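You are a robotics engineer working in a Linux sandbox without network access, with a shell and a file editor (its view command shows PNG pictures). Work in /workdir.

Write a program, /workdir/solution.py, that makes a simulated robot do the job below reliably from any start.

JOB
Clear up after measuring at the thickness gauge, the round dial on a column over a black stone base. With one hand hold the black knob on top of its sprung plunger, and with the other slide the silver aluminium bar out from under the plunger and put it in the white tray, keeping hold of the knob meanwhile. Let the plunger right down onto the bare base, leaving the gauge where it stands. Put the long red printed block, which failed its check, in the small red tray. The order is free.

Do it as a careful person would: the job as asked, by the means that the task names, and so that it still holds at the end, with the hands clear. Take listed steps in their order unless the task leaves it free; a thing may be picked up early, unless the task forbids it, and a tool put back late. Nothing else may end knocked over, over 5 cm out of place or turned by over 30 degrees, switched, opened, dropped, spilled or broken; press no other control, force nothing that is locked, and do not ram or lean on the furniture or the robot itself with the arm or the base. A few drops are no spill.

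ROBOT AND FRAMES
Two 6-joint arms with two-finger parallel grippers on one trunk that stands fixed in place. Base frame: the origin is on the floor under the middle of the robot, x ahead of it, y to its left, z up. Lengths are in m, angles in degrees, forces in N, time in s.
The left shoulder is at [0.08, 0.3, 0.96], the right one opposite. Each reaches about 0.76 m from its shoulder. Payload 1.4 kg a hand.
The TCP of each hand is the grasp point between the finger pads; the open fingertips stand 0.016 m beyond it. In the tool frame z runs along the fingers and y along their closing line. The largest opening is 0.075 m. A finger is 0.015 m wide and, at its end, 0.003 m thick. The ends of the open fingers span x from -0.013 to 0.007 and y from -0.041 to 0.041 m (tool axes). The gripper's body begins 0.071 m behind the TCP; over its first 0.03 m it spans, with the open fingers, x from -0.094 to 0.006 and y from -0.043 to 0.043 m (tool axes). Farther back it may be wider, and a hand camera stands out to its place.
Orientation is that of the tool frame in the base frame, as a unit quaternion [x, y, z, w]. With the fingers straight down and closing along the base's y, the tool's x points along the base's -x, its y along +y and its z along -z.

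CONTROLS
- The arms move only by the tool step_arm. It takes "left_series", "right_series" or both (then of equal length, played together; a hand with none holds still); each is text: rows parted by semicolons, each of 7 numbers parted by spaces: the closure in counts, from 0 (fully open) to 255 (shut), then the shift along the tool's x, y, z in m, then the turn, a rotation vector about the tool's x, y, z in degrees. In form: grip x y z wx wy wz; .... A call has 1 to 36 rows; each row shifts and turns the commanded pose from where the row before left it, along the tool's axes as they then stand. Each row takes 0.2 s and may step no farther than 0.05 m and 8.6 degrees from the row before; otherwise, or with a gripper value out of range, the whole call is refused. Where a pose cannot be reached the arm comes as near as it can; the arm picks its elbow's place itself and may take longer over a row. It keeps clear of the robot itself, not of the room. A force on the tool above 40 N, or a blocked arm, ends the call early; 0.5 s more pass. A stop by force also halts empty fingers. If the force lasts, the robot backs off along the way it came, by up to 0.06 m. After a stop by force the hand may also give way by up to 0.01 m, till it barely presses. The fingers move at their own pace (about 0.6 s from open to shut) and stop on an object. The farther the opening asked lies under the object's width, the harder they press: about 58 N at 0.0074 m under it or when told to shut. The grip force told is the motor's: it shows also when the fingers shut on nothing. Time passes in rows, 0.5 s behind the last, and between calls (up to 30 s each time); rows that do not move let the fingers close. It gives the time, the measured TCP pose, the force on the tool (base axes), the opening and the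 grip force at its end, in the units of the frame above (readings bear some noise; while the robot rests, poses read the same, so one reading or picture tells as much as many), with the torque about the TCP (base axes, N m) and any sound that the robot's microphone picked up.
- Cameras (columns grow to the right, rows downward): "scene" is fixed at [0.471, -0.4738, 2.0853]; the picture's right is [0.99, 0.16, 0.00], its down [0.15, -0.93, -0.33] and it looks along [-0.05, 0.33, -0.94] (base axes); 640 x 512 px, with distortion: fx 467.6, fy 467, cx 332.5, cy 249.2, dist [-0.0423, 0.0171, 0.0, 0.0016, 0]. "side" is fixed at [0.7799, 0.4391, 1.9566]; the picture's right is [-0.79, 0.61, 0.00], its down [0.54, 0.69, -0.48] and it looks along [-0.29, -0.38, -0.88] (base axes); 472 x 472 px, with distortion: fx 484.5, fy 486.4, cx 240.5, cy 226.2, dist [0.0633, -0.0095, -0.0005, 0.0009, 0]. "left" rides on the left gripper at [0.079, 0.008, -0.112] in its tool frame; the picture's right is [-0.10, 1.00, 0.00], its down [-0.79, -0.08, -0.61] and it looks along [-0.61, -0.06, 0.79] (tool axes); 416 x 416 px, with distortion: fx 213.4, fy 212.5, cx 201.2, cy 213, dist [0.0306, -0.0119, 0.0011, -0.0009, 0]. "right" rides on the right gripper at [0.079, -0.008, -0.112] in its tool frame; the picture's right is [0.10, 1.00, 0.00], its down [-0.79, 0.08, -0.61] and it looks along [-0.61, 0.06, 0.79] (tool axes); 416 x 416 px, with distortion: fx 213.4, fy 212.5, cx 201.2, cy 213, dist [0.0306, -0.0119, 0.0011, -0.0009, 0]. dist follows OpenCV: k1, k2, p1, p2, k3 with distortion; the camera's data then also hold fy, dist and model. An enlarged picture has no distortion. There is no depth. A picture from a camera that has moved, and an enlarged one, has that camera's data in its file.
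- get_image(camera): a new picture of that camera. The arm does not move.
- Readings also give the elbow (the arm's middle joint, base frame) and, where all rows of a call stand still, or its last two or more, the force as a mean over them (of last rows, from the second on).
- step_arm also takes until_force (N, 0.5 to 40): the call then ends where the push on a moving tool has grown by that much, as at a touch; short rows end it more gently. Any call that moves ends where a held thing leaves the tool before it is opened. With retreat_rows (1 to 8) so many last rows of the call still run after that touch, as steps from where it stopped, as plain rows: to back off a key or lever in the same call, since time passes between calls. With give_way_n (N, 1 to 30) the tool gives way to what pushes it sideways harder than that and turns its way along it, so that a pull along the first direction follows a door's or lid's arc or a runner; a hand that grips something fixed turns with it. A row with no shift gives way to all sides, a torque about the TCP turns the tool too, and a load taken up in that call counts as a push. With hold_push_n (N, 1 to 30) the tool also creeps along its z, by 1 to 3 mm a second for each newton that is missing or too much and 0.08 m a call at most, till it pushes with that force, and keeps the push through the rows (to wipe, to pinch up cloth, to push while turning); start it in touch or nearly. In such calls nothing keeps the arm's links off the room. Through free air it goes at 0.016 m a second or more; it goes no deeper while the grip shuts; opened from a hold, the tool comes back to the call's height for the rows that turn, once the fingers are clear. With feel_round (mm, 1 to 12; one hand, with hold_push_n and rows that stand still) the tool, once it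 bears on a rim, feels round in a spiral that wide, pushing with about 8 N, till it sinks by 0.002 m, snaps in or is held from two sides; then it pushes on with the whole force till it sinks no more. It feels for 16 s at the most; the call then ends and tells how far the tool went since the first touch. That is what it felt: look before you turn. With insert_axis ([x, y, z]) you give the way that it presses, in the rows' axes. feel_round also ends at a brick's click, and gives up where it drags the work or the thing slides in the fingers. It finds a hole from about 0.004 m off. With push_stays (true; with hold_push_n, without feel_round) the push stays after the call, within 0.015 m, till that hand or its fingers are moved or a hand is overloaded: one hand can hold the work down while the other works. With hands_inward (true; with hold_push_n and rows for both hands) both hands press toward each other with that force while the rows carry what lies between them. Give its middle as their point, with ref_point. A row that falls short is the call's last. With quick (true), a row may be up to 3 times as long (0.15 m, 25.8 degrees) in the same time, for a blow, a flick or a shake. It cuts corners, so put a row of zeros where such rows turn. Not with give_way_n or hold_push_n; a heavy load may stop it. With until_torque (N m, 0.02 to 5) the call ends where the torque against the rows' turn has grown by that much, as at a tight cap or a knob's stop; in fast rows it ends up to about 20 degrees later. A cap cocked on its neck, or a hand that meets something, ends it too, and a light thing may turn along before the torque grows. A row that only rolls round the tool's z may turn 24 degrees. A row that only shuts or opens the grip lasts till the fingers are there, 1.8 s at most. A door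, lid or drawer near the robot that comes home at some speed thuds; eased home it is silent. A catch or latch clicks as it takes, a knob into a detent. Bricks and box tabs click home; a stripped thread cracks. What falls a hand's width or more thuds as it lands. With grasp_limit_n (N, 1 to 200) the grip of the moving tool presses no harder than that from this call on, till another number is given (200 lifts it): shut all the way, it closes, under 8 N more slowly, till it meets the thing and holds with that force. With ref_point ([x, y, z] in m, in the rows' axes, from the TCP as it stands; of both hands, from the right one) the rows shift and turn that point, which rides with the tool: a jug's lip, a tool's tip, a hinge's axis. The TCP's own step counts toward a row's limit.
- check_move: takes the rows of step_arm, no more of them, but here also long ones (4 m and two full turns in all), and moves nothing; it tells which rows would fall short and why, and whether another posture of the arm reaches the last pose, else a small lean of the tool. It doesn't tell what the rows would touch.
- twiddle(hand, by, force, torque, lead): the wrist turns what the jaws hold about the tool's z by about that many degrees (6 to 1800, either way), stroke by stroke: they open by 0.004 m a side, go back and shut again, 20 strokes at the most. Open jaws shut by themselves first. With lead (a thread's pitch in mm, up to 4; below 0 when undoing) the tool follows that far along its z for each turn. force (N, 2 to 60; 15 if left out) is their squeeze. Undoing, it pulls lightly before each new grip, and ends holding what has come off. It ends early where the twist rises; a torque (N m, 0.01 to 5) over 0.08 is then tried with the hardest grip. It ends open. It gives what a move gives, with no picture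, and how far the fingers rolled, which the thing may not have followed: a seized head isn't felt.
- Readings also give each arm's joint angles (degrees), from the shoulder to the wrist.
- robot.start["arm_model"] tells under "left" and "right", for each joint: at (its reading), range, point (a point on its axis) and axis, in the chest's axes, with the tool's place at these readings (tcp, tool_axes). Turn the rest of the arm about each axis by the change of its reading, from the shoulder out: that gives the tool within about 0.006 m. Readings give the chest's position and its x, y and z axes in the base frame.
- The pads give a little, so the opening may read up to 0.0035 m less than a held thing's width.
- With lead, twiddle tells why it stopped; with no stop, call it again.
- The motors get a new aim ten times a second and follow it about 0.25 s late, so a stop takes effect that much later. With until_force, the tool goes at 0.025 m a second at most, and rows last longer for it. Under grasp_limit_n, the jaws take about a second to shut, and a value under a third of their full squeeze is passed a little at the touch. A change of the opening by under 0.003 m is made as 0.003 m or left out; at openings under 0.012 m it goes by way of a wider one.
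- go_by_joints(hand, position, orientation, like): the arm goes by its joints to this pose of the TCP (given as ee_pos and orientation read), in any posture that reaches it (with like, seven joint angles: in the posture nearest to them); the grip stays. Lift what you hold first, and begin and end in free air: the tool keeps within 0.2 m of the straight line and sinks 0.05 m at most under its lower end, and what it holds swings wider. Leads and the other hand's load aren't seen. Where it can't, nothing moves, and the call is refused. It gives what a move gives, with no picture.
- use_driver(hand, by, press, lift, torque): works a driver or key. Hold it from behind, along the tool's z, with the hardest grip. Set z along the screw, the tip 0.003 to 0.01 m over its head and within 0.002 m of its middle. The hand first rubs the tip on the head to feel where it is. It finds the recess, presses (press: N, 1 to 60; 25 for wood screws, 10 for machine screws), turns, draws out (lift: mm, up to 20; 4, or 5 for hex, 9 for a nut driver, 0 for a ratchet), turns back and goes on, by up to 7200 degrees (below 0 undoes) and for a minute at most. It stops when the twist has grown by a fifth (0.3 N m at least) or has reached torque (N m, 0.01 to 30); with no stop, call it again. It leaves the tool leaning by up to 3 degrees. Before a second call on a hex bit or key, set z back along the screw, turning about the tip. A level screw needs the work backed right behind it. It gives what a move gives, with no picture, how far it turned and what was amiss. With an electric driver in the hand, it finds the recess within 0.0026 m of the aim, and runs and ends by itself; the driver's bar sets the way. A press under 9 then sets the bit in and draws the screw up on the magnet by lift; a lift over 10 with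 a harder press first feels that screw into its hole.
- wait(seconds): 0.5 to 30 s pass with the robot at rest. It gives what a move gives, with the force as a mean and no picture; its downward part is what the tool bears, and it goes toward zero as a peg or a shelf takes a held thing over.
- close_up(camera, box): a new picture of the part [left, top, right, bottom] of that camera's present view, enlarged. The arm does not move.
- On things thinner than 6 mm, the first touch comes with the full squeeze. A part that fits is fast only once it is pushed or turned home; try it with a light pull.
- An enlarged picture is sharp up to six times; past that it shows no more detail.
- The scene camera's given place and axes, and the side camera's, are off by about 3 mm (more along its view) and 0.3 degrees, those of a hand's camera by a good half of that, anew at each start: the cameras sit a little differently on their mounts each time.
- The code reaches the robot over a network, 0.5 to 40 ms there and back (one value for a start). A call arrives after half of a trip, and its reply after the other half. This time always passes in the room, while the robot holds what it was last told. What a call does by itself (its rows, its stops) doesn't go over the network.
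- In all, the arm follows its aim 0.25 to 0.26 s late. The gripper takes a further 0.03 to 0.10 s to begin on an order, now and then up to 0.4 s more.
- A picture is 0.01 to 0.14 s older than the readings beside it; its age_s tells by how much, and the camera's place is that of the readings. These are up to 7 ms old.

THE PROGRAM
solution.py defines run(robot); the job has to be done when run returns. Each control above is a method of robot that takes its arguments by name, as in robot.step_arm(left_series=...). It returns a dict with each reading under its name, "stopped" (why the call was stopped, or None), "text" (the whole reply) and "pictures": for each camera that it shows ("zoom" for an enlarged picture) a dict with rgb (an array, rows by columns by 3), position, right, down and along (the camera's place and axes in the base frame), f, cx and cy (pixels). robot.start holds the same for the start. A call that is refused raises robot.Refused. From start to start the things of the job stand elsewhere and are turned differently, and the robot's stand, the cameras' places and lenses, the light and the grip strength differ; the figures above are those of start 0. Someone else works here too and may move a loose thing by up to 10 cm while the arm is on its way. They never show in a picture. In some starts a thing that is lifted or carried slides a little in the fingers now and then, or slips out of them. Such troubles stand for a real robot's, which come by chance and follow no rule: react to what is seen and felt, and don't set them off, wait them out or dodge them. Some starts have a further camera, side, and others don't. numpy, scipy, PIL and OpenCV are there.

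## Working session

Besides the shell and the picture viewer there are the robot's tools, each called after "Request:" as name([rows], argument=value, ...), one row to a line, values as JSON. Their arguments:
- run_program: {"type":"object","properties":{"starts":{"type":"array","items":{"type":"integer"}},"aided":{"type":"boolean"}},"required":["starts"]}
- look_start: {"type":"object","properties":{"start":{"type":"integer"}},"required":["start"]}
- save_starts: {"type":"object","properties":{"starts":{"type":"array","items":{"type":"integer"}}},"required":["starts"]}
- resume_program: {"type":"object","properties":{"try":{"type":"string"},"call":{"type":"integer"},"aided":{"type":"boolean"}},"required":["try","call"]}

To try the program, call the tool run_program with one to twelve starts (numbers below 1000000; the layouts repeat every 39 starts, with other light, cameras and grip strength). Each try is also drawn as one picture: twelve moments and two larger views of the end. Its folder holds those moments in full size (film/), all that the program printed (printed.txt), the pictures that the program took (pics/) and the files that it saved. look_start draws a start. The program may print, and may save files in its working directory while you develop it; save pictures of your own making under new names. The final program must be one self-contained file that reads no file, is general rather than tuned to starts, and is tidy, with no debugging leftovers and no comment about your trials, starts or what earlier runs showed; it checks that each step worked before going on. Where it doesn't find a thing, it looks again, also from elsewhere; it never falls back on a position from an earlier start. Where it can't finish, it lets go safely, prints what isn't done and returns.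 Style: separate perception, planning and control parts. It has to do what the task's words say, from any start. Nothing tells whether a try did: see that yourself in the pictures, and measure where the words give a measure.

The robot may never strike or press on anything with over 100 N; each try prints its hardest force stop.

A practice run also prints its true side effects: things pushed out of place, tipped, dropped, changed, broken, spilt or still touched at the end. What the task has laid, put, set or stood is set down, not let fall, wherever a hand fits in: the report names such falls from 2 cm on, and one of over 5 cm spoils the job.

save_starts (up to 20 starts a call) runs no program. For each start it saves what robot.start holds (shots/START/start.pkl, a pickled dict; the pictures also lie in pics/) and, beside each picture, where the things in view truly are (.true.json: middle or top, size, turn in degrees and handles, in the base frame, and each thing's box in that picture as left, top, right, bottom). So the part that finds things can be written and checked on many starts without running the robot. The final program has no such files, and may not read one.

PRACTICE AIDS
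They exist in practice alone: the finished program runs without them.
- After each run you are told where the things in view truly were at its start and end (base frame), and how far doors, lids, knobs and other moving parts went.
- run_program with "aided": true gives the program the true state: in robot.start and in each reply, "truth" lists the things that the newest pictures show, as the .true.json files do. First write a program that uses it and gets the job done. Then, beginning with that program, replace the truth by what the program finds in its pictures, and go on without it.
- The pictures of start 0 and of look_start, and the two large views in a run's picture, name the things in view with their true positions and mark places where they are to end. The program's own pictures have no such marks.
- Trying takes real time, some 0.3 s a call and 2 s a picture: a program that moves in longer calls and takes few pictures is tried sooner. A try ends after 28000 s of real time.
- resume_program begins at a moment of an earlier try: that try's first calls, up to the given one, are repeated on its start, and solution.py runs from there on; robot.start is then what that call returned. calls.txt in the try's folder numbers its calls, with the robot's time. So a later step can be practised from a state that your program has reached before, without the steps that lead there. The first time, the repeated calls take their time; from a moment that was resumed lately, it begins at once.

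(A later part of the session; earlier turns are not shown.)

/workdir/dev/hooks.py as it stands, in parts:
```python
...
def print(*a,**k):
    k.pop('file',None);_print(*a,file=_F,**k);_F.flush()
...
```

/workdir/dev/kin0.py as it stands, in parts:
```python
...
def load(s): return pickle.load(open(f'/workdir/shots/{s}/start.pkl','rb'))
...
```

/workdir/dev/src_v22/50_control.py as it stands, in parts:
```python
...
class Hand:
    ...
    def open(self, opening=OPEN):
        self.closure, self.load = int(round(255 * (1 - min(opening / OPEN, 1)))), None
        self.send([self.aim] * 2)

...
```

```bash
cd /workdir/dev; cat src/60_job.py
```

```text
# ======================================================================================
# Control: the skills
# ======================================================================================

FIRM_GRIP, LIGHT_GRIP = 40, 20     # N


class Worker:
    """What one hand can do with the help of the eyes."""

    def __init__(self, hand, eyes):
        self.hand, self.eyes = hand, eyes
        self.mate = None           # the worker of the other hand
        self.width = None          # of what it holds
        self.knob = None           # while it holds the knob: its pose with the plunger right down
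        self.baffled = False       # whether its last look found nothing

    # ---- getting about

    def space(self, *ignored):
        return Space(self.eyes.others(*ignored), self.eyes.bench, self.eyes.rig.other(self.hand).spheres())

    def travel(self, q):
        """Goes to a posture clear of everything; with a load, as low as it can."""
        hand = self.hand
        if joint_room(q) < 0:
            raise Setback(f"the {hand.side} arm does not reach that far")
        way = (hand.arm, hand.joints, q, hand.shape(), self.space())
        if hand.load:
            hand.move(low_path(*way) or find_path(*way, 0.012) or any_path(*way), CARRY)
            self.check_load()
        else:
            hand.move(any_path(*way), TRAVEL)

    def withdraw(self):
        hand, space = self.hand, self.space()
        if space.clearance(hand.arm, hand.joints, hand.shape()) < (0.008 if hand.load else 0.02):
            hand.move(way_out(hand.arm, hand.joints, hand.shape(), space), SLOW)

    def depart(self, shift):
        """Glides away from a place by a shift or, if the arm cannot, by some other way out."""
        hand = self.hand
        path = straight_path(hand.arm, hand.joints, shifted(hand.pose, shift))
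        hand.move(path or way_out(hand.arm, hand.joints, hand.shape(), self.space()), SLOW)

    def park(self, swing=-30):
        self.withdraw()
        self.travel(at_rest(swing))

    # ---- looking

    def locate(self, kind):
        """Finds a thing from above; if need be with the arms out of the way, or with the hands'
        own cameras."""
        if self.eyes.confirm(kind):
            return
        if self.hand.load:
            self.eyes.rig.wait(1.5)
            if self.eyes.find(kind):
                return
            self.stop_over(None)
        crew = [worker for worker in (self, self.mate) if worker.knob is None and not worker.hand.load]
        for swing in (0, -40, 25):
            for worker in crew:
                with contextlib.suppress(Setback):
                    worker.park(swing)
            if self.eyes.find(kind):
                return
        if not any(worker.scout(kind) for worker in crew):
            raise Lost(f"the {kind.name} is not to be seen")

    def scout(self, kind):
        """Whether the hand's camera finds a thing from one of its lookouts, and again from close by."""
        hand, eyes = self.hand, self.eyes
        hand.open()
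        for q in lookouts(hand.arm, self.space(kind)):
            with contextlib.suppress(Setback):
                self.travel(q)
                if eyes.search(kind, hand.side):
                    point = eyes[kind].middle
                    return bool(self.view(point, hand.arm.heading_to(point), 55, kind, spread=0.008))
            eyes.doubt(kind)
        self.park()
        return False

    def inspect(self, kind):
        """Looks from close by for a thing that may have fallen, or been knocked aside."""
        eyes, point = self.eyes, self.eyes[kind].middle
        near = [other for other in eyes.others(PLUNGER, BLOCK, BAR) if other.distance(point[None])[0] < 0.06]
        q = viewpoint(self.hand.arm, point, self.hand.arm.heading_to(point), 75, self.space())
        if q is None:
            return False
        self.hand.open()
        self.travel(q)
        for other in near:
            eyes.look(self.hand, other, spread=0.003)
        return eyes.look_round(self.hand, kind, 0.021, SURE) or eyes.look_round(self.hand, kind, 0.054, SURE)

    def trace(self, kind):
        """Finds the block or the bar, which may lie on or in another thing, or lean against it."""
        eyes = self.eyes
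        if eyes.knows(kind) and not eyes.trusts(kind) and self.inspect(kind):
            return
        if not (eyes.trusts(kind) and eyes.bearers(kind)):
            self.locate(kind)
            if eyes.bearers(kind) and not self.inspect(kind):
                raise Setback(f"the {kind.name} is not to be made out")

    def look(self, *kinds, spread=0.002):
        """Gives those of the things that the hand's camera finds; the first has to be among them.
        If one look after another fails, it is the calibration that has been led astray."""
        seen = self.eyes.look(self.hand, *kinds, spread=spread)
        if not seen:
            if self.baffled:
                self.hand.calibration.unlearn()
            self.eyes.rig.wait(2)
            seen = self.eyes.look(self.hand, *kinds, spread=spread + 0.003)
        self.baffled = not seen
        if not seen:
            self.eyes.doubt(kinds[0])
            raise Setback(f"the {kinds[0].name} is not where it was")
        return seen

    def view(self, point, heading, pitch, *kinds, spread=0.003):
        """Looks at things from a distance."""
        self.travel(viewpoint(self.hand.arm, point, heading, pitch, self.space()))
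        return self.look(*kinds, spread=spread)

    def align(self, wanted, tolerances, *kinds):
        """Looks and corrects until the hand is seen to be at the pose that wanted() gives."""
        hand = self.hand
        for _ in range(6):
            goal = wanted()
            weights = strictness(goal, *tolerances)
            if max(np.divide(apart(hand.pose, goal), (CREEP, 3))) > 1:
                hand.creep(goal, weights, 0)
            hand.settle(goal, 1.3 * weights)
            self.look(*kinds, spread=0.001)
            if hand.miss(wanted(), weights) <= 1:
                return
        if hand.miss(wanted(), weights) > 2:
            raise Setback(f"the {hand.side} hand does not line up with the {kinds[0].name}")

    def descend(self, corners, tolerances, near_enough):
        """Creeps down through some poses. Where the hand stays above its way, it ends over the
        last pose if it is near enough to that, and else goes back up."""
        hand, corners, sag = self.hand, [self.hand.pose, *corners], self.hand.sag
        stops = [between(a, b, share) for a, b in zip(corners, corners[1:])
                 for share in np.linspace(0, 1, max(round(apart(a, b)[0] / CREEP), 1) + 1)[1:]]
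        end = stops[-1]
        for stop in stops:
            hand.creep(stop, strictness(stop, *tolerances, 0.003), 1)
            if hand.pose[2, 3] > stop[2, 3] + 0.005:
                hand.relax(sag)
                if hand.pose[2, 3] > end[2, 3] + near_enough:
                    hand.glide(corners[0])
                    raise Setback(f"something is in the way of the {hand.side} hand")
                end = shifted(end, (hand.pose[2, 3] - end[2, 3]) * Z)
                break
        hand.settle(end, strictness(end, *tolerances, 0.003), 1)

    # ---- picking and placing

    def take(self, kind, grasp, force=FIRM_GRIP):
        hand = self.hand
        hand.shut(force)
        if not hand.grips(grasp.width):
            self.eyes.doubt(kind)
            raise Setback(f"the {kind.name} is not squarely between the fingers")
        hand.load, self.width = gripped(self.eyes[kind], hand.pose, grasp), grasp.width
        self.eyes.forget(kind)

    def check_load(self):
        if not self.hand.grips(self.width):
            raise Setback(f"the {self.hand.load.name} has slipped out of the fingers")

    def fallen(self):
        """The load as it comes to lie if it leaves the fingers now."""
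        held = self.hand.held
        return held.resting() if len(held.walls) else next(resting_places(held, self.eyes.others(held), 0))

    def let_go(self, room):
        self.check_load()
        self.eyes.keep(self.fallen())
        self.hand.open(self.width + room)

    def reach_down(self, grasp, *scene):
        """Brings the open fingers down round the last of these things, which lies in the first."""
        hand, eyes, kind = self.hand, self.eyes, scene[-1]
        above = GRIP_DEPTH + HOVER + max(BENCH + brim(scene[0]) - apply(eyes[kind].pose, eyes[kind].size * Z)[2], 0)
        across = np.clip((grasp.opening - grasp.width) / 6, 0.0008, 0.002)

        def over(height):
            T = eyes[kind].pose @ grasp.tool
            return shifted(T, height * (Z - T[2, 1] * T[:3, 1]))

        hand.open(grasp.opening)
        self.travel(hand.arm.joints(over(above + HOVER / 2)))
        self.look(*scene)
        self.align(lambda: over(above), (0.003, across, 0.003), *scene)
        self.descend([over(0)], (0.003, 1.5 * across), 0.006)

    def pick(self, kind, tray):
        """Takes a lying thing, in a way that serves for the tray."""
        hand, eyes = self.hand, self.eyes

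        def choose(near=None):
            grasp = choose_grasp(hand.arm, eyes[kind], eyes[tray], self.space(kind), near)
            if grasp is None:
                raise OutOfReach(f"the {kind.name} or the {tray.name} is out of reach")
            return grasp

        scene = eyes.bearers(kind) + [kind]
        if scene[0].name != tray.name:
            self.locate(tray)
        first = choose()
        hand.open()
        if kind not in self.view(eyes[kind].middle, *heading_and_pitch(eyes[kind].pose @ first.tool), *scene):
            eyes.doubt(kind)
            raise Setback(f"the {kind.name} is not where it was")
        if scene[0].name != tray.name and not eyes.confirm(tray):
            raise Setback(f"the {tray.name} is not where it was")
        grasp = choose(near=eyes[kind].pose @ first.tool)
        self.reach_down(grasp, *scene)
        self.take(kind, grasp)
        if scene[0].name == GAUGE.name:
            self.withdraw()
        else:
            self.depart((brim(scene[0]) + 0.008) * Z)

    def clear_rim(self, tray):
        """Raises a load that has slipped and hangs so low that it may have pushed the tray."""
        droop = BENCH + tray.size[2] + HOVER - self.hand.held.corners()[:, 2].min()
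        if droop > HOVER / 3:
            self.eyes.handled.add(tray.name)
            self.depart((droop + HOVER / 2) * Z)

    def carry_over(self, tray, T):
        """Brings the load over a tray; if that has gone, the hand goes back to clear the view."""
        hand, eyes, start, stood = self.hand, self.eyes, self.hand.pose, self.eyes[tray].pose
        self.travel(hand.arm.joints(T))
        with contextlib.suppress(Setback):
            self.look(tray, spread=0.003)
        self.clear_rim(tray)
        if apart(eyes[tray].pose, stood)[0] > 0.025:
            eyes.doubt(tray)
        if not eyes.trusts(tray):
            self.travel(hand.arm.joints(shifted(start, max(hand.pose[2, 3] - start[2, 3], 0) * Z)))
            raise Setback(f"the {tray.name} is not where it was")

    def lay(self, tray):
        """Lays the load in a tray; False if it is not held in a way that serves for that."""
        hand, eyes, kind = self.hand, self.eyes, self.hand.load

        def plan(near=None):
            berth, cost = placement(hand.arm, hand.load, self.width, eyes[tray], self.space(), near)
            return berth if cost < (AWKWARD if near is None else 2 * AWKWARD) else None

        def tool(load_pose, height=0.0):
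            return shifted(eyes[tray].pose @ load_pose @ inverse(hand.load.pose), height * Z)

        berth = plan()
        if berth:
            self.carry_over(tray, tool(berth.entry, 1.6 * HOVER))
            berth = plan(near=tool(berth.release))
        if berth is None:
            return False
        self.align(lambda: tool(berth.entry, HOVER), (*berth.tolerance, 0.003), tray)
        self.check_load()
        self.descend([tool(berth.entry), tool(berth.release)], 1.3 * np.array(berth.tolerance), 0.01)
        self.let_go(EASE_OFF if berth.snug else LET_GO)
        eyes.doubt(kind)
        self.rise_from(tray)
        return True

    def rise_from(self, tray):
        hand = self.hand
        hand.creep(shifted(hand.pose, 0.012 * Z), strictness(hand.pose, 0.003, 0.002, 0.005), 0)
        clear = BENCH + tray.size[2] + 0.025
        for _ in range(3):
            self.depart((clear - hand.pose[2, 3]) * Z)
            if hand.pose[2, 3] > clear - 0.01:
                return

    def stop_over(self, tray):
        """Sets the load down on the bench; given a tray, so that it can be taken anew for that."""
        hand = self.hand
        T, _ = stopover(hand.arm, hand.load, tray and self.eyes[tray], self.space(), hand.held.middle)
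        if T is None:
            raise OutOfReach(f"there is no good place for the {hand.load.name}")
        self.travel(hand.arm.joints(shifted(T, 0.025 * Z)))
        hand.creep(shifted(T, -0.003 * Z), strictness(T, 0.004, 0.004, 0.003), 1)
        self.let_go(0.02)
        self.withdraw()

    def put(self, kind, tray):
        """One go at getting a thing into a tray, from wherever it is now."""
        hand, eyes, stopovers = self.hand, self.eyes, 0
        for _ in range(4):
            if hand.load:
                self.locate(tray)
            if not hand.load:
                self.trace(kind)
                if eyes.knows(tray) and lies_in(eyes[kind], eyes[tray]):
                    return
                self.pick(kind, tray)
            if self.lay(tray):
                self.look(tray, spread=0.003)
                if eyes.look_round(hand, kind, 0.021, CERTAIN) and lies_in(eyes[kind], eyes[tray]):
                    return
                eyes.doubt(kind)
            elif stopovers < 2:
                self.stop_over(tray)
                stopovers += 1
            else:
                raise OutOfReach(f"the {tray.name} is too far off")
        raise Setback(f"the {kind.name} does not lie in the {tray.name}")

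    def lift_tray_to(self, T):
        """Carries the tray, level, to over a pose of the tool; held up on the way, it goes back."""
        hand, arm = self.hand, self.hand.arm
        path = level_path(arm, *(arm.joints(shifted(end, TRAY_LIFT * Z)) for end in (hand.pose, T)),
                          hand.shape(), self.space())
        path = path and [hand.joints, *path]
        try:
            hand.move(path, CARRY)
        except Setback:
            if path and hand.grips(self.width):
                reached = np.abs(np.array(path) - hand.joints).max(1).argmin()
                hand.move([hand.joints, *path[reached::-1]], CARRY)
            raise
        self.check_load()

    def move_tray(self, tray, offset):
        """Pinches a wall of a tray and slides it to a pose, given in the frame of its home; round
        what is in the way, it is carried."""
        hand, eyes = self.hand, self.eyes
< truncated lines 338-369 >
...and.open(WALL_GAP - 0.008)
        self.rise_from(tray)
        self.look(tray, spread=0.004)
        if max(np.divide(apart(eyes[tray].pose, place), (0.015, 10))) > 1:
            raise Setback(f"the {tray.name} has not come along")

    # ---- the knob

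    def choose_grip(self):
        grip, _ = knob_grasp(self.hand.arm, self.eyes[PLUNGER], self.space(PLUNGER))
        if grip is None:
            raise Setback("the knob is out of reach")
        return grip

    def spheres_at_knob(self):
        return self.hand.arm.spheres(self.hand.arm.joints(self.choose_grip()), hand_spheres(KNOB_WIDTH))

    def hold_knob(self):
        hand, eyes, grip = self.hand, self.eyes, self.choose_grip()

        def knob(back=0.0):
            T, _ = knob_pose(hand.arm, eyes[PLUNGER], grip[:3, :3])
            if T is None:
                raise Setback("the knob is out of reach")
            return shifted(T, -back * T[:3, 2])

        hand.open()
        self.withdraw()
        self.view(eyes[GAUGE].middle + 0.02 * Z, heading_and_pitch(grip)[0], 42, *eyes.gauge_parts())
        self.travel(hand.arm.joints(knob(0.045)))
        self.look(GAUGE, PLUNGER)
        hand.glide(knob())
        self.look(GAUGE, PLUNGER)
        self.align(knob, (0.003, 0.001, 0.002), GAUGE, PLUNGER)
        if apply(inverse(hand.pose) @ eyes[PLUNGER].pose, KNOB_HEIGHT * Z)[2] > KNOB_REACH:
            raise Setback("the fingertips do not get round the knob")
        hand.shut(LIGHT_GRIP)
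        if not hand.grips(KNOB_WIDTH):
            raise Setback("the knob is not between the fingers")
        self.knob = shifted(hand.pose, (BENCH + STONE - eyes[PLUNGER].pose[2, 3]) * Z)

    def move_plunger(self, height):
        """Moves the plunger's foot toward a height over the base; gives the height that it got to."""
        hand, goal = self.hand, shifted(self.knob, height * Z)
        self.check_knob()
        hand.creep(goal, strictness(goal, 0.002, 0.0015, 0.002), 3)
        self.check_knob()
        reached = hand.pose[2, 3] - self.knob[2, 3]
        self.eyes.keep(plunger_on(self.eyes[GAUGE].pose, reached))
        return reached

    def check_knob(self):
        if not self.hand.grips(KNOB_WIDTH):
            raise Setback("the knob has slipped out of the fingers")

    def plunger_rest(self):
        """The height over the base of what lies under the plunger."""
        under = apply(self.eyes[GAUGE].pose, [(PLUNGER_X, 0, STONE + 0.01)])
        return BAR.size[2] if self.eyes.knows(BAR) and self.eyes[BAR].distance(under)[0] < 0.003 else 0.0

    def lower_plunger(self):
        """Lowers the plunger until it bears on what is under it, lets go, and gives the height
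        that it is then seen at."""
        rest = self.plunger_rest()
        for beyond in (0.005, 0.01):
            if self.move_plunger(rest - beyond) > rest - beyond + 0.0025:
                break
        self.leave_knob()
        self.look(GAUGE, PLUNGER, spread=0.003)
        return self.eyes[PLUNGER].pose[2, 3] - BENCH - STONE

    def leave_knob(self):
        self.hand.open()
        self.knob = None
        self.eyes.keep(plunger_on(self.eyes[GAUGE].pose, self.plunger_rest()))
        self.depart(-0.05 * self.hand.pose[:3, 2])

    # ---- the bar on the gauge

    def choose_end(self):
        grasp, _ = end_grasp(self.hand.arm, self.eyes[BAR], self.eyes[GAUGE], self.space(BAR))
        if grasp is None:
            raise Setback("the bar is out of reach")
        return grasp

    def reach_for_bar(self):
        """Brings the open fingers round the end of the bar; gives the grasp."""
        hand, eyes = self.hand, self.eyes
        T = eyes[BAR].pose @ self.choose_end().tool
        hand.open()
        self.view(T[:3, 3], *heading_and_pitch(T), GAUGE, BAR, PLUNGER)
        grasp = self.choose_end()
        hand.open(grasp.opening)
        self.travel(hand.arm.joints(shifted(backed(eyes[BAR].pose @ grasp.tool, 0.035), 0.008 * Z)))
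        return self.close_in()

    def close_in(self):
        hand, eyes = self.hand, self.eyes
        self.look(GAUGE, BAR, PLUNGER)
        grasp = self.choose_end()
        if grasp.opening > hand.opening + 0.003:
            hand.open(grasp.opening)
        self.align(lambda: eyes[BAR].pose @ grasp.tool, (0.002, 0.0015, 0.002), GAUGE, BAR, PLUNGER)
        return grasp

    def take_end(self, grasp):
        """Turns the bar into line with the open fingers, takes it and sees how it sits in them."""
        hand, eyes = self.hand, self.eyes
        T, bar = swept(hand.arm, eyes[BAR], hand.pose)
        if bar is not eyes[BAR]:
            eyes.keep(bar)
            hand.creep(T, strictness(T, 0.002, 0.003, 0.002), 2)
        self.take(BAR, grasp)
        eyes.look(hand, GAUGE, PLUNGER)

    def slide_bar_out(self, grasp):
        """Draws the bar as far as the base bears it, takes it anew nearer to its middle and draws
        it clear of the plunger."""
        hand, eyes = self.hand, self.eyes
        self.take_end(grasp)
        shift = last_rest(hand.held, eyes[GAUGE], np.cross(Z, hand.pose[:3, 1]))
        if shift is not None:
            hand.creep(shifted(hand.pose, shift + 0.002 * Z), strictness(hand.pose, 0.003, 0.002, 0.002), 2)
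            self.let_go(0.02)
            self.take_end(self.close_in())
        drawing, leaving = way_off(hand.arm, hand.pose, hand.held, eyes[PLUNGER], self.space())
        hand.creep(shifted(hand.pose, drawing), strictness(hand.pose, 0.003, 0.002, 0.002), 0)
        self.depart(leaving)

    # ---- after a setback

    def recover(self):
        """Opens fingers that have lost what they held, and gets clear of things."""
        hand = self.hand
        if self.knob is not None:
            if not hand.grips(KNOB_WIDTH):
                self.leave_knob()
            return
        if hand.closure == 255 and not (hand.load and hand.grips(self.width)):
            if hand.load:
                self.eyes.keep(self.fallen())
                self.eyes.doubt(hand.load)
            hand.open(hand.opening + 0.025)
        self.withdraw()

    def stand_down(self):
        """Gently gives up whatever the hand still holds."""
        if self.knob is not None:
            self.lower_plunger()
        elif self.hand.load:
            self.stop_over(None)


# ======================================================================================
# The job
# ======================================================================================

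class Job:
    def __init__(self, robot):
        self.rig = Rig(robot)
        self.eyes = Eyes(self.rig)
        self.workers = left, right = [Worker(hand, self.eyes) for hand in self.rig.hands.values()]
        left.mate, right.mate = right, left

    def persist(self, step, *arguments, tries=5):
        """Carries out a step, anew after whatever cuts it short. Gives the last reason if all tries
        fail, or if a thing stays lost."""
        reasons = []
        while len(reasons) < tries and sum(isinstance(reason, Lost) for reason in reasons) < 3:
            try:
                step(*arguments)
                return None
            except Exception as setback:
                reasons.append(setback)
            for worker in self.workers:
                with contextlib.suppress(Setback):
                    worker.recover()
        return reasons[-1]

    def nearest(self, *kinds):
        """The worker that has the shortest reach to all of these things."""
        places = [self.eyes[kind].middle for kind in kinds if self.eyes.knows(kind)]
        return min(self.workers, key=lambda worker: max(
            (np.linalg.norm(place - worker.hand.arm.root) for place in places), default=0))

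    def survey(self):
        """Draws the arms back and finds the gauge, and with it the bench; notes the other things."""
        for hand in self.rig.hands.values():
            hand.move([hand.joints, at_rest(hand.joints[0])], TRAVEL)
        self.workers[-1].locate(GAUGE)
        self.eyes.bench = self.eyes[GAUGE].pose @ pose(place=-GAUGE.size[0] / 2 * X)
        for kind in (RED_TRAY, BLOCK, WHITE_TRAY):
            self.eyes.find(kind)

    def mover(self, tray, goal):
        """The free worker for which it is easiest to move a tray to a pose, and the cost."""
        free = [worker for worker in self.workers if worker.knob is None]
        return cheapest([(0, worker) for worker in free],
                        lambda worker: wall_grasp(worker.hand.arm, self.eyes[tray], goal, worker.space(tray))[1])

    def bring(self, tray, goal):
        worker, _ = self.mover(tray, goal)
        if worker is None:
            raise Setback(f"the {tray.name} is out of reach")
        worker.move_tray(tray, inverse(self.eyes.home(tray)) @ goal)
        worker.park()

    def fetch(self, tray, arm, loads, space, hindrance=lambda tray: 0):
        """Has a tray brought to where an arm can lay one of the loads in it."""
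        for places in (near_places, far_places):
            options = serving(places, arm, self.eyes[tray], self.eyes.home(tray), loads, space)
            goal, _ = cheapest(options, lambda T: hindrance(tray.at(T)) + self.mover(tray, T)[1] / 4, 1.5)
            if goal is not None:
                return self.bring(tray, goal)
        raise Setback(f"the {tray.name} cannot be brought within reach")

    def stow(self, worker, kind, tray):
        """One go at getting a thing into its tray, which is brought nearer if it has to be."""
        try:
            worker.put(kind, tray)
        except OutOfReach:
            worker.stand_down()
            loads = sorted(grasps(worker.hand.arm, self.eyes[kind], worker.space(kind)), key=lambda way: way[0])
            if not loads:
                raise Setback(f"the {kind.name} is out of reach") from None
            self.fetch(tray, worker.hand.arm, loads[:24], worker.space(tray))
            worker.put(kind, tray)

    def astray(self, tray):
        """Whether a tray that a hand may have moved is seen from above to be out of place."""
        if tray.name not in self.eyes.handled:
            return False
        for worker in self.workers:
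            worker.stand_down()
            worker.park()
        self.eyes.doubt(tray)
        self.nearest(tray).locate(tray)
        return not in_place(self.eyes[tray].pose, self.eyes.home(tray))

    def put_back(self, tray):
        if not self.astray(tray):
            return
        worker, home = self.nearest(tray), self.eyes.home(tray)
        options = home_places(worker.hand.arm, self.eyes[tray], home, worker.space(tray))
        goal, _ = cheapest(options, lambda T: self.mover(tray, T)[1], 1.5)
        self.bring(tray, home if goal is None else goal)
        if self.astray(tray):
            raise Setback(f"the {tray.name} is not back in its place")

    def clear_block(self):
        """One go at getting the block into its tray, which cannot be moved back once that fills it."""
        self.persist(self.put_back, RED_TRAY, tries=2)
        busy = [worker for worker in self.workers if worker.hand.load]
        self.stow(busy[0] if busy else self.nearest(BLOCK, RED_TRAY), BLOCK, RED_TRAY)

    def ready_tray(self, holder, puller):
        """Sees to it that the bar, as it comes off the gauge, can be laid in the white tray, past
        the arm that holds the knob."""
        arm, eyes = puller.hand.arm, self.eyes
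        tray, rest = eyes[WHITE_TRAY], Space(eyes.others(BAR, WHITE_TRAY), eyes.bench, holder.spheres_at_knob())

        def drawing(tray):
            return extraction(arm, eyes[BAR], eyes[GAUGE], rest.including(tray))

        cost, grasp, load = drawing(tray)
        farther = tray.at(shifted(tray.pose, 0.012 * turn(Z, arm.heading_to(tray.middle))[:, 0]))
        if grasp and placement(arm, load, grasp.width, farther, rest.including(farther))[1] > HANDY:
            self.fetch(WHITE_TRAY, arm, [(0, grasp, load)], rest, lambda tray: drawing(tray)[0] - cost)

    def cast(self):
        """Who holds the knob, and who takes the bar."""
        def cost(pair):
            holder, puller = pair
            return (knob_grasp(holder.hand.arm, self.eyes[PLUNGER], holder.space(PLUNGER))[1]
                    + AWKWARD * (puller is not self.nearest(WHITE_TRAY))
                    + end_grasp(puller.hand.arm, self.eyes[BAR], self.eyes[GAUGE], puller.space(BAR))[1])

        pair, _ = cheapest([(0, pair) for pair in itertools.permutations(self.workers)], cost)
        if pair is None:
            raise Setback("the hands cannot reach both the knob and the bar")
        return pair

    def clear_gauge(self, holder, puller):
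        """One go at getting the bar into its tray while the knob is held."""
        eyes = self.eyes
        if holder.knob is None:
            if not puller.hand.load:
                puller.park()
            puller.locate(WHITE_TRAY)
            if holder.plunger_rest():
                holder.locate(GAUGE)
                self.ready_tray(holder, puller)
            holder.hold_knob()
        if not puller.hand.load:
            puller.trace(BAR)
        if BAR in eyes.gauge_parts():
            grasp = puller.reach_for_bar()
            if holder.move_plunger(BAR.size[2] + KNOB_LIFT) < BAR.size[2] + KNOB_LIFT / 3:
                raise Setback("the plunger does not come up")
            puller.slide_bar_out(grasp)
        self.stow(puller, BAR, WHITE_TRAY)

    def finish_gauge(self, holder):
        if holder.knob is None:
            holder.hold_knob()
        if holder.lower_plunger() > 0.005:
            raise Setback("the plunger is not down on the base")

    def report(self, what, setback):
        if setback:
            print(f"Not done: {what}, because {setback}.")
        return not setback

    def release_all(self):
        for worker in sorted(self.workers, key=lambda worker: worker.knob is not None):
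            self.report(f"freeing the {worker.hand.side} hand", self.persist(worker.stand_down))

    def work(self):
        if not self.report("anything", self.persist(self.survey, tries=2)):
            return
        self.report("putting the block in the red tray", self.persist(self.clear_block, tries=10))
        self.release_all()
        try:
            holder, puller = self.cast()
        except Setback as setback:
            self.report("clearing the gauge", setback)
            return
        if self.report("putting the bar in the white tray", self.persist(self.clear_gauge, holder, puller, tries=10)):
            self.persist(puller.park)
            self.report("lowering the plunger", self.persist(self.finish_gauge, holder, tries=2))

    def run(self):
        try:
            self.work()
        finally:
            self.release_all()
            self.report("putting the white tray back", self.persist(self.put_back, WHITE_TRAY, tries=6))
            for worker in self.workers:
                self.report(f"drawing back the {worker.hand.side} arm", self.persist(worker.park))


def run(robot):
    Job(robot).run()
```

```bash
cd /workdir/runs/060_start851; sed -n 84,122p calls.txt | cut -c1-200; ls pics | grep png | awk -F_ '$1>=86 && $1<=122' | tr '\n' ' '; cat pics/096_*.json | head -40
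```

```text
84 106.7 s step_arm
85 107.8 s step_arm
86 108.7 s step_arm
87 108.7 s close_up
88 109.9 s step_arm
89 110.8 s step_arm
90 111.8 s step_arm
91 112.7 s step_arm
92 113.6 s step_arm
93 114.6 s step_arm
94 115.5 s step_arm
95 116.4 s step_arm
96 116.4 s close_up
97 117.7 s step_arm
98 118.6 s step_arm
99 119.5 s step_arm
100 120.5 s step_arm
101 121.4 s step_arm
102 122.3 s step_arm
103 123.2 s step_arm
104 124.2 s step_arm
105 125.1 s step_arm
106 126.0 s step_arm
107 127.0 s step_arm
108 128.1 s step_arm
109 128.1 s close_up
110 130.8 s wait
111 130.9 s close_up
112 133.5 s step_arm
113 135.7 s step_arm
114 139.0 s step_arm
115 139.1 s close_up
116 139.4 s close_up
117 141.7 s step_arm
118 143.9 s step_arm
119 143.9 s close_up
120 144.3 s close_up
121 144.5 s close_up
122 145.6 s close_up
087_zoom.png 093_zoom.png 104_zoom.png 114_zoom.png cat: 'pics/096_*.json': No such file or directory
```

```bash
cd /workdir/dev; cat src/50_control.py; sed -n 336,372p src/60_job.py
```

```text
# ======================================================================================
# Control: moving the arms and working the fingers
# ======================================================================================

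ROWS_PER_CALL = 36
TRAVEL, CARRY, SLOW = 0.04, 0.025, 0.01                        # paces, in m a row
CREEP = 0.006                                                  # m between two readings
FRICTION_LAG = np.array([0.1, 0.55, 0.25, 0.2, 0.15, 0.15])    # degrees that a joint trails by
MOST_SAG = 3.0                                                 # degrees; bounds the push when blocked
FINE_STEPS = np.array([0.5, 0.2, 0.4, 0.6, 0.6, 0.6])          # the shoulder sticks: spare it
OFFSET_PACE = 0.8                                              # degrees a row; see Hand.paced
READING_WEIGHTS = np.diag([1 / 0.0001] * 3 + [1 / 0.07] * 3)


class Setback(Exception):
    """A step did not work out."""


class OutOfReach(Setback):
    """A thing cannot be got into its tray where that stands."""


class Lost(Setback):
    """No camera finds a thing, from anywhere."""


def strictness(T, along, across, up, angle=1.5):
    """Weights for missing a pose, from what may be missed along the hand's heading, along its
    closing line and upward (m), and in angle (degrees)."""
    axes = np.array([np.cross(T[:3, 1], Z) / along, T[:3, 1] / across, Z / up])
    return np.block([[axes, np.zeros((3, 3))], [np.zeros((3, 3)), np.eye(3) / angle]])


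class Hand:
    """One arm with its gripper. Poses are true ones, as far as the calibration knows them."""

    def __init__(self, rig, side):
        self.rig, self.side = rig, side
        self.nominal = Arm(side)
        self.read()
        self.first_pose = self.read_pose
        self.calibration = Calibration(side, self.joints)
        self.closure, self.load = 0, None                      # load: a thing, in the tool frame
        self.restart()

    def read(self):
        readings = self.rig.readings
        rotation = Rotation.from_quat(readings[self.side + "_orientation"]).as_matrix()
        self.read_pose = pose(rotation, readings[self.side + "_ee_pos"])
        rounded = np.delete(readings[self.side + "_joint angles"], 2)
        self.joints = self.nominal.nudged(rounded, self.read_pose, READING_WEIGHTS, np.full(6, 0.1))
        self.opening = readings[self.side + "_grip_width"]

    def restart(self):
        """Takes the place where the arm stands for the one that it was told."""
        self.aim, self.order, self.sag, self.way = self.read_pose, self.joints, np.zeros(6), np.zeros(6)

    @property
    def arm(self):
        return self.calibration.arm

    @property
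    def pose(self):
        return self.arm.tool(self.joints)

    @property
    def held(self):
        return self.load.at(self.pose @ self.load.pose)

    def shape(self):
        """Spheres round the hand and its load, in the tool frame."""
        spheres = hand_spheres(self.opening)
        return np.vstack([spheres, as_spheres(self.load.edges(Z, 0.008)[0])]) if self.load else spheres

    def spheres(self):
        return self.arm.spheres(self.joints, self.shape())

    def send(self, aims, **options):
        """Gives whether the robot has taken all the aims; it gives up one that is out of its reach."""
        for first in range(0, len(aims), ROWS_PER_CALL):
            batch, rows = aims[first:first + ROWS_PER_CALL], []
            for last, aim in zip([self.aim, *batch], batch):
                step = inverse(last) @ aim
                spin = np.degrees(Rotation.from_matrix(step[:3, :3]).as_rotvec())
                rows.append("%d %.5f %.5f %.5f %.3f %.3f %.3f" % (self.closure, *step[:3, 3], *spin))
            self.rig.step(**{self.side + "_series": ";".join(rows)}, **options)
            if any(name.startswith(self.side + " hand out of reach") for name in self.rig.readings):
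                self.restart()
                return False
            self.aim = batch[-1]
        return True

    def paced(self, postures):
        """Puts in further postures where the offsets between links and motors change quickly, as
        they do near a stretched elbow: they follow slowly, and till then the tool is astray."""
        postures = [self.joints, *postures]
        changes = np.abs(np.diff([self.arm.link_angles(q) - q for q in postures], axis=0)).max(1)
        return np.vstack([np.linspace(a, b, int(change / OFFSET_PACE) + 2)[1:]
                          for a, b, change in zip(postures, postures[1:], changes)])

    def follow(self, postures):
        """Goes through postures. Each joint is told to go farther than it is meant to, by its
        friction and by what it has been seen to sag."""
        orders, last = [], self.joints
        for q in self.paced(postures):
            turning = np.abs(q - last) > 0.1
            self.way, last = np.where(turning, np.sign(q - last), self.way), np.where(turning, q, last)
            orders.append(np.clip(q + self.sag + FRICTION_LAG * self.way, JOINT_LOW, JOINT_HIGH))
        if self.send([self.nominal.tool(order) for order in [(self.order + orders[0]) / 2, *orders]]):
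            self.order = orders[-1]
            seen = self.order - self.joints - FRICTION_LAG * self.way
            self.sag = np.clip(self.sag + 0.7 * (seen - self.sag), -MOST_SAG, MOST_SAG)

    def move(self, path, pace):
        if path is None:
            raise Setback(f"the {self.side} arm has no free way")
        self.follow(eased(self.arm, path, pace))
        if apart(self.pose, self.arm.tool(path[-1]))[0] > 0.04:
            raise Setback(f"the {self.side} arm falls short")

    def glide(self, goal, pace=SLOW):
        self.move(straight_path(self.arm, self.joints, goal), pace)

    def miss(self, goal, weights):
        return np.abs(weights @ np.concatenate(difference(self.pose, goal))).max()

    def settle(self, goal, weights, tries=8):
        """Corrects the pose in small steps until it is within the weights of the goal."""
        for _ in range(tries):
            if self.miss(goal, weights) <= 1:
                break
            self.follow([self.arm.nudged(self.joints, goal, weights, FINE_STEPS)])

    def creep(self, goal, weights, tries=4):
        """Goes straight to a goal in short steps, each of which makes up for the last one's miss."""
        distance, angle = apart(self.pose, goal)
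        path = straight_path(self.arm, self.joints, goal, round(max(distance / CREEP, angle / 3, 1)))
        if path is None:
            raise Setback(f"the {self.side} arm does not reach that far")
        for last, q in zip(path, path[1:]):
            self.follow([self.arm.nudged(self.joints + q - last, self.arm.tool(q), weights, FINE_STEPS)])
        self.settle(goal, weights, tries)

    def relax(self, sag):
        """Stops pushing on what blocks the arm, given the sag that it had while it was free."""
        self.sag = sag
        self.follow([self.joints])

    def open(self, opening=OPEN):
        self.closure, self.load = int(round(255 * (1 - min(opening / OPEN, 1)))), None
        self.send([self.aim] * 2)

    def shut(self, force):
        self.closure = 255
        self.send([self.aim] * 3, grasp_limit_n=force)

    def grips(self, width, slack=0.004):
        return self.closure == 255 and -0.005 < self.opening - width < slack


class Rig:
    """The robot with its latest readings."""

    def __init__(self, robot):
        self.robot, self.readings = robot, robot.start
        self.hands = {side: Hand(self, side) for side in ("left", "right")}

    def other(self, hand):
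        return self.hands["left" if hand.side == "right" else "right"]

    def note(self, readings):
        self.readings = readings
        for hand in self.hands.values():
            hand.read()

    def wait(self, seconds):
        self.note(self.robot.wait(seconds=seconds))

    def step(self, **arguments):
        """Calls step_arm. After a stop, both arms are told to stay where they stand."""
        try:
            self.note(self.robot.step_arm(**arguments))
        except self.robot.Refused as refusal:
            raise Setback(f"a move was refused: {refusal}") from None
        if self.readings["stopped"]:
            for hand in self.hands.values():
                hand.restart()
            raise Setback(f"a move ended early ({self.readings['stopped']})")


        what is in the way, it is carried."""
        hand, eyes = self.hand, self.eyes

        def goal():
            return eyes.home(tray) @ offset

        def choose():
            grasp, _ = wall_grasp(hand.arm, eyes[tray], goal(), self.space(tray))
            if grasp is None:
                raise Setback(f"the {tray.name} is out of reach")
            return grasp

        heading, pitch = heading_and_pitch(eyes[tray].pose @ choose().tool)
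        hand.open()
        self.withdraw()
        self.view(eyes[tray].middle, heading, pitch, tray)
        grasp = choose()
        self.reach_down(grasp, tray)
        stood = eyes[tray]
        contents = [thing for thing in eyes.others(tray) if is_over(thing, stood)]
        place = goal()
        eyes.handled.add(tray.name)
        lifted = needs_lifting(stood, place, self.space(tray))
        self.take(tray, grasp, FIRM_GRIP if lifted else LIGHT_GRIP)
        try:
            eyes.forget(*contents)
            T = shifted(place @ inverse(hand.held.pose) @ hand.pose, 0.001 * Z)
            if lifted:
                self.lift_tray_to(T)
            hand.creep(T, strictness(T, 0.003, 0.003, 0.002), 3)
        finally:
            eyes.keep(self.fallen())
            eyes.keep(*(thing.at(eyes[tray].pose @ inverse(stood.pose) @ thing.pose) for thing in contents))
            hand.open(WALL_GAP - 0.008)
        self.rise_from(tray)
        self.look(tray, spread=0.004)
        if max(np.divide(apart(eyes[tray].pose, place), (0.015, 10))) > 1:
```

```bash
cd /workdir/runs/060_start851; ls pics | grep png | head -80 | tr '\n' ' '; echo; cat pics/087_zoom.json | head -c 900; echo; ls film
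```

```text
000_left.png 000_right.png 000_scene.png 000_side.png 006_zoom.png 007_zoom.png 008_zoom.png 009_zoom.png 011_zoom.png 012_zoom.png 013_zoom.png 014_zoom.png 015_zoom.png 016_zoom.png 018_zoom.png 019_zoom.png 024_zoom.png 025_zoom.png 028_zoom.png 036_zoom.png 059_zoom.png 063_zoom.png 064_zoom.png 065_zoom.png 066_zoom.png 070_zoom.png 071_zoom.png 072_zoom.png 075_zoom.png 076_zoom.png 087_zoom.png 093_zoom.png 1002_zoom.png 1005_zoom.png 1006_zoom.png 1007_zoom.png 1008_zoom.png 1009_zoom.png 1010_zoom.png 1011_zoom.png 1012_zoom.png 1013_zoom.png 1014_zoom.png 1015_zoom.png 1016_zoom.png 1019_zoom.png 1020_zoom.png 1021_zoom.png 1022_zoom.png 1023_zoom.png 1024_zoom.png 1025_zoom.png 1026_zoom.png 1027_zoom.png 1028_zoom.png 1029_zoom.png 1030_zoom.png 1033_zoom.png 1034_zoom.png 1035_zoom.png 1036_zoom.png 1037_zoom.png 1038_zoom.png 1039_zoom.png 1040_zoom.png 1041_zoom.png 1042_zoom.png 1044_zoom.png 1047_zoom.png 1048_zoom.png 1049_zoom.png 104_zoom.png 1050_zoom.png 1051_zoom.png 1052_zoom.png 1053_zoom.png 1054_zoom.png 1056_zoom.png 1057_zoom.png 1058_zoom.png 
{"position": [0.4836, -0.701, 0.9063], "right": [0.0263, 0.9895, -0.1419], "down": [-0.2722, 0.1437, 0.9515], "along": [0.9619, 0.0136, 0.2731], "f": 379.3, "cx": 185.3, "cy": 360.6, "age_s": 0.021}
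00_0s.png
01_55s.png
02_90s.png
03_144s.png
04_208s.png
05_333s.png
06_467s.png
07_685s.png
08_810s.png
09_1011s.png
10_1180s.png
11_1387s.png
```

```bash
cd /workdir/runs/060_start851; python - <<'E'
import glob,re,json
from PIL import Image, ImageDraw
fs=sorted(glob.glob('pics/*_zoom.png'),key=lambda f:int(re.findall(r'(\d+)_zoom',f)[0]))
fs=[f for f in fs if 70<=int(re.findall(r'(\d+)_zoom',f)[0])<=175][:20]
W=400
sheet=Image.new('RGB',(W*5,W*4))
for i,f in enumerate(fs):
    im=Image.open(f); im.thumbnail((W,W)); d=ImageDraw.Draw(im); j=json.load(open(f[:-3]+'json'))
    d.text((4,4),f[5:8]+' '+str(j['position']),fill='yellow')
    sheet.paste(im,(i%5*W,i//5*W))
sheet.save('/tmp/s851.jpg',quality=88); print(fs)
E
```

```text
['pics/070_zoom.png', 'pics/071_zoom.png', 'pics/072_zoom.png', 'pics/075_zoom.png', 'pics/076_zoom.png', 'pics/087_zoom.png', 'pics/093_zoom.png', 'pics/104_zoom.png', 'pics/114_zoom.png', 'pics/129_zoom.png', 'pics/131_zoom.png', 'pics/136_zoom.png', 'pics/137_zoom.png', 'pics/141_zoom.png', 'pics/142_zoom.png', 'pics/143_zoom.png', 'pics/144_zoom.png', 'pics/145_zoom.png', 'pics/146_zoom.png', 'pics/147_zoom.png']
```

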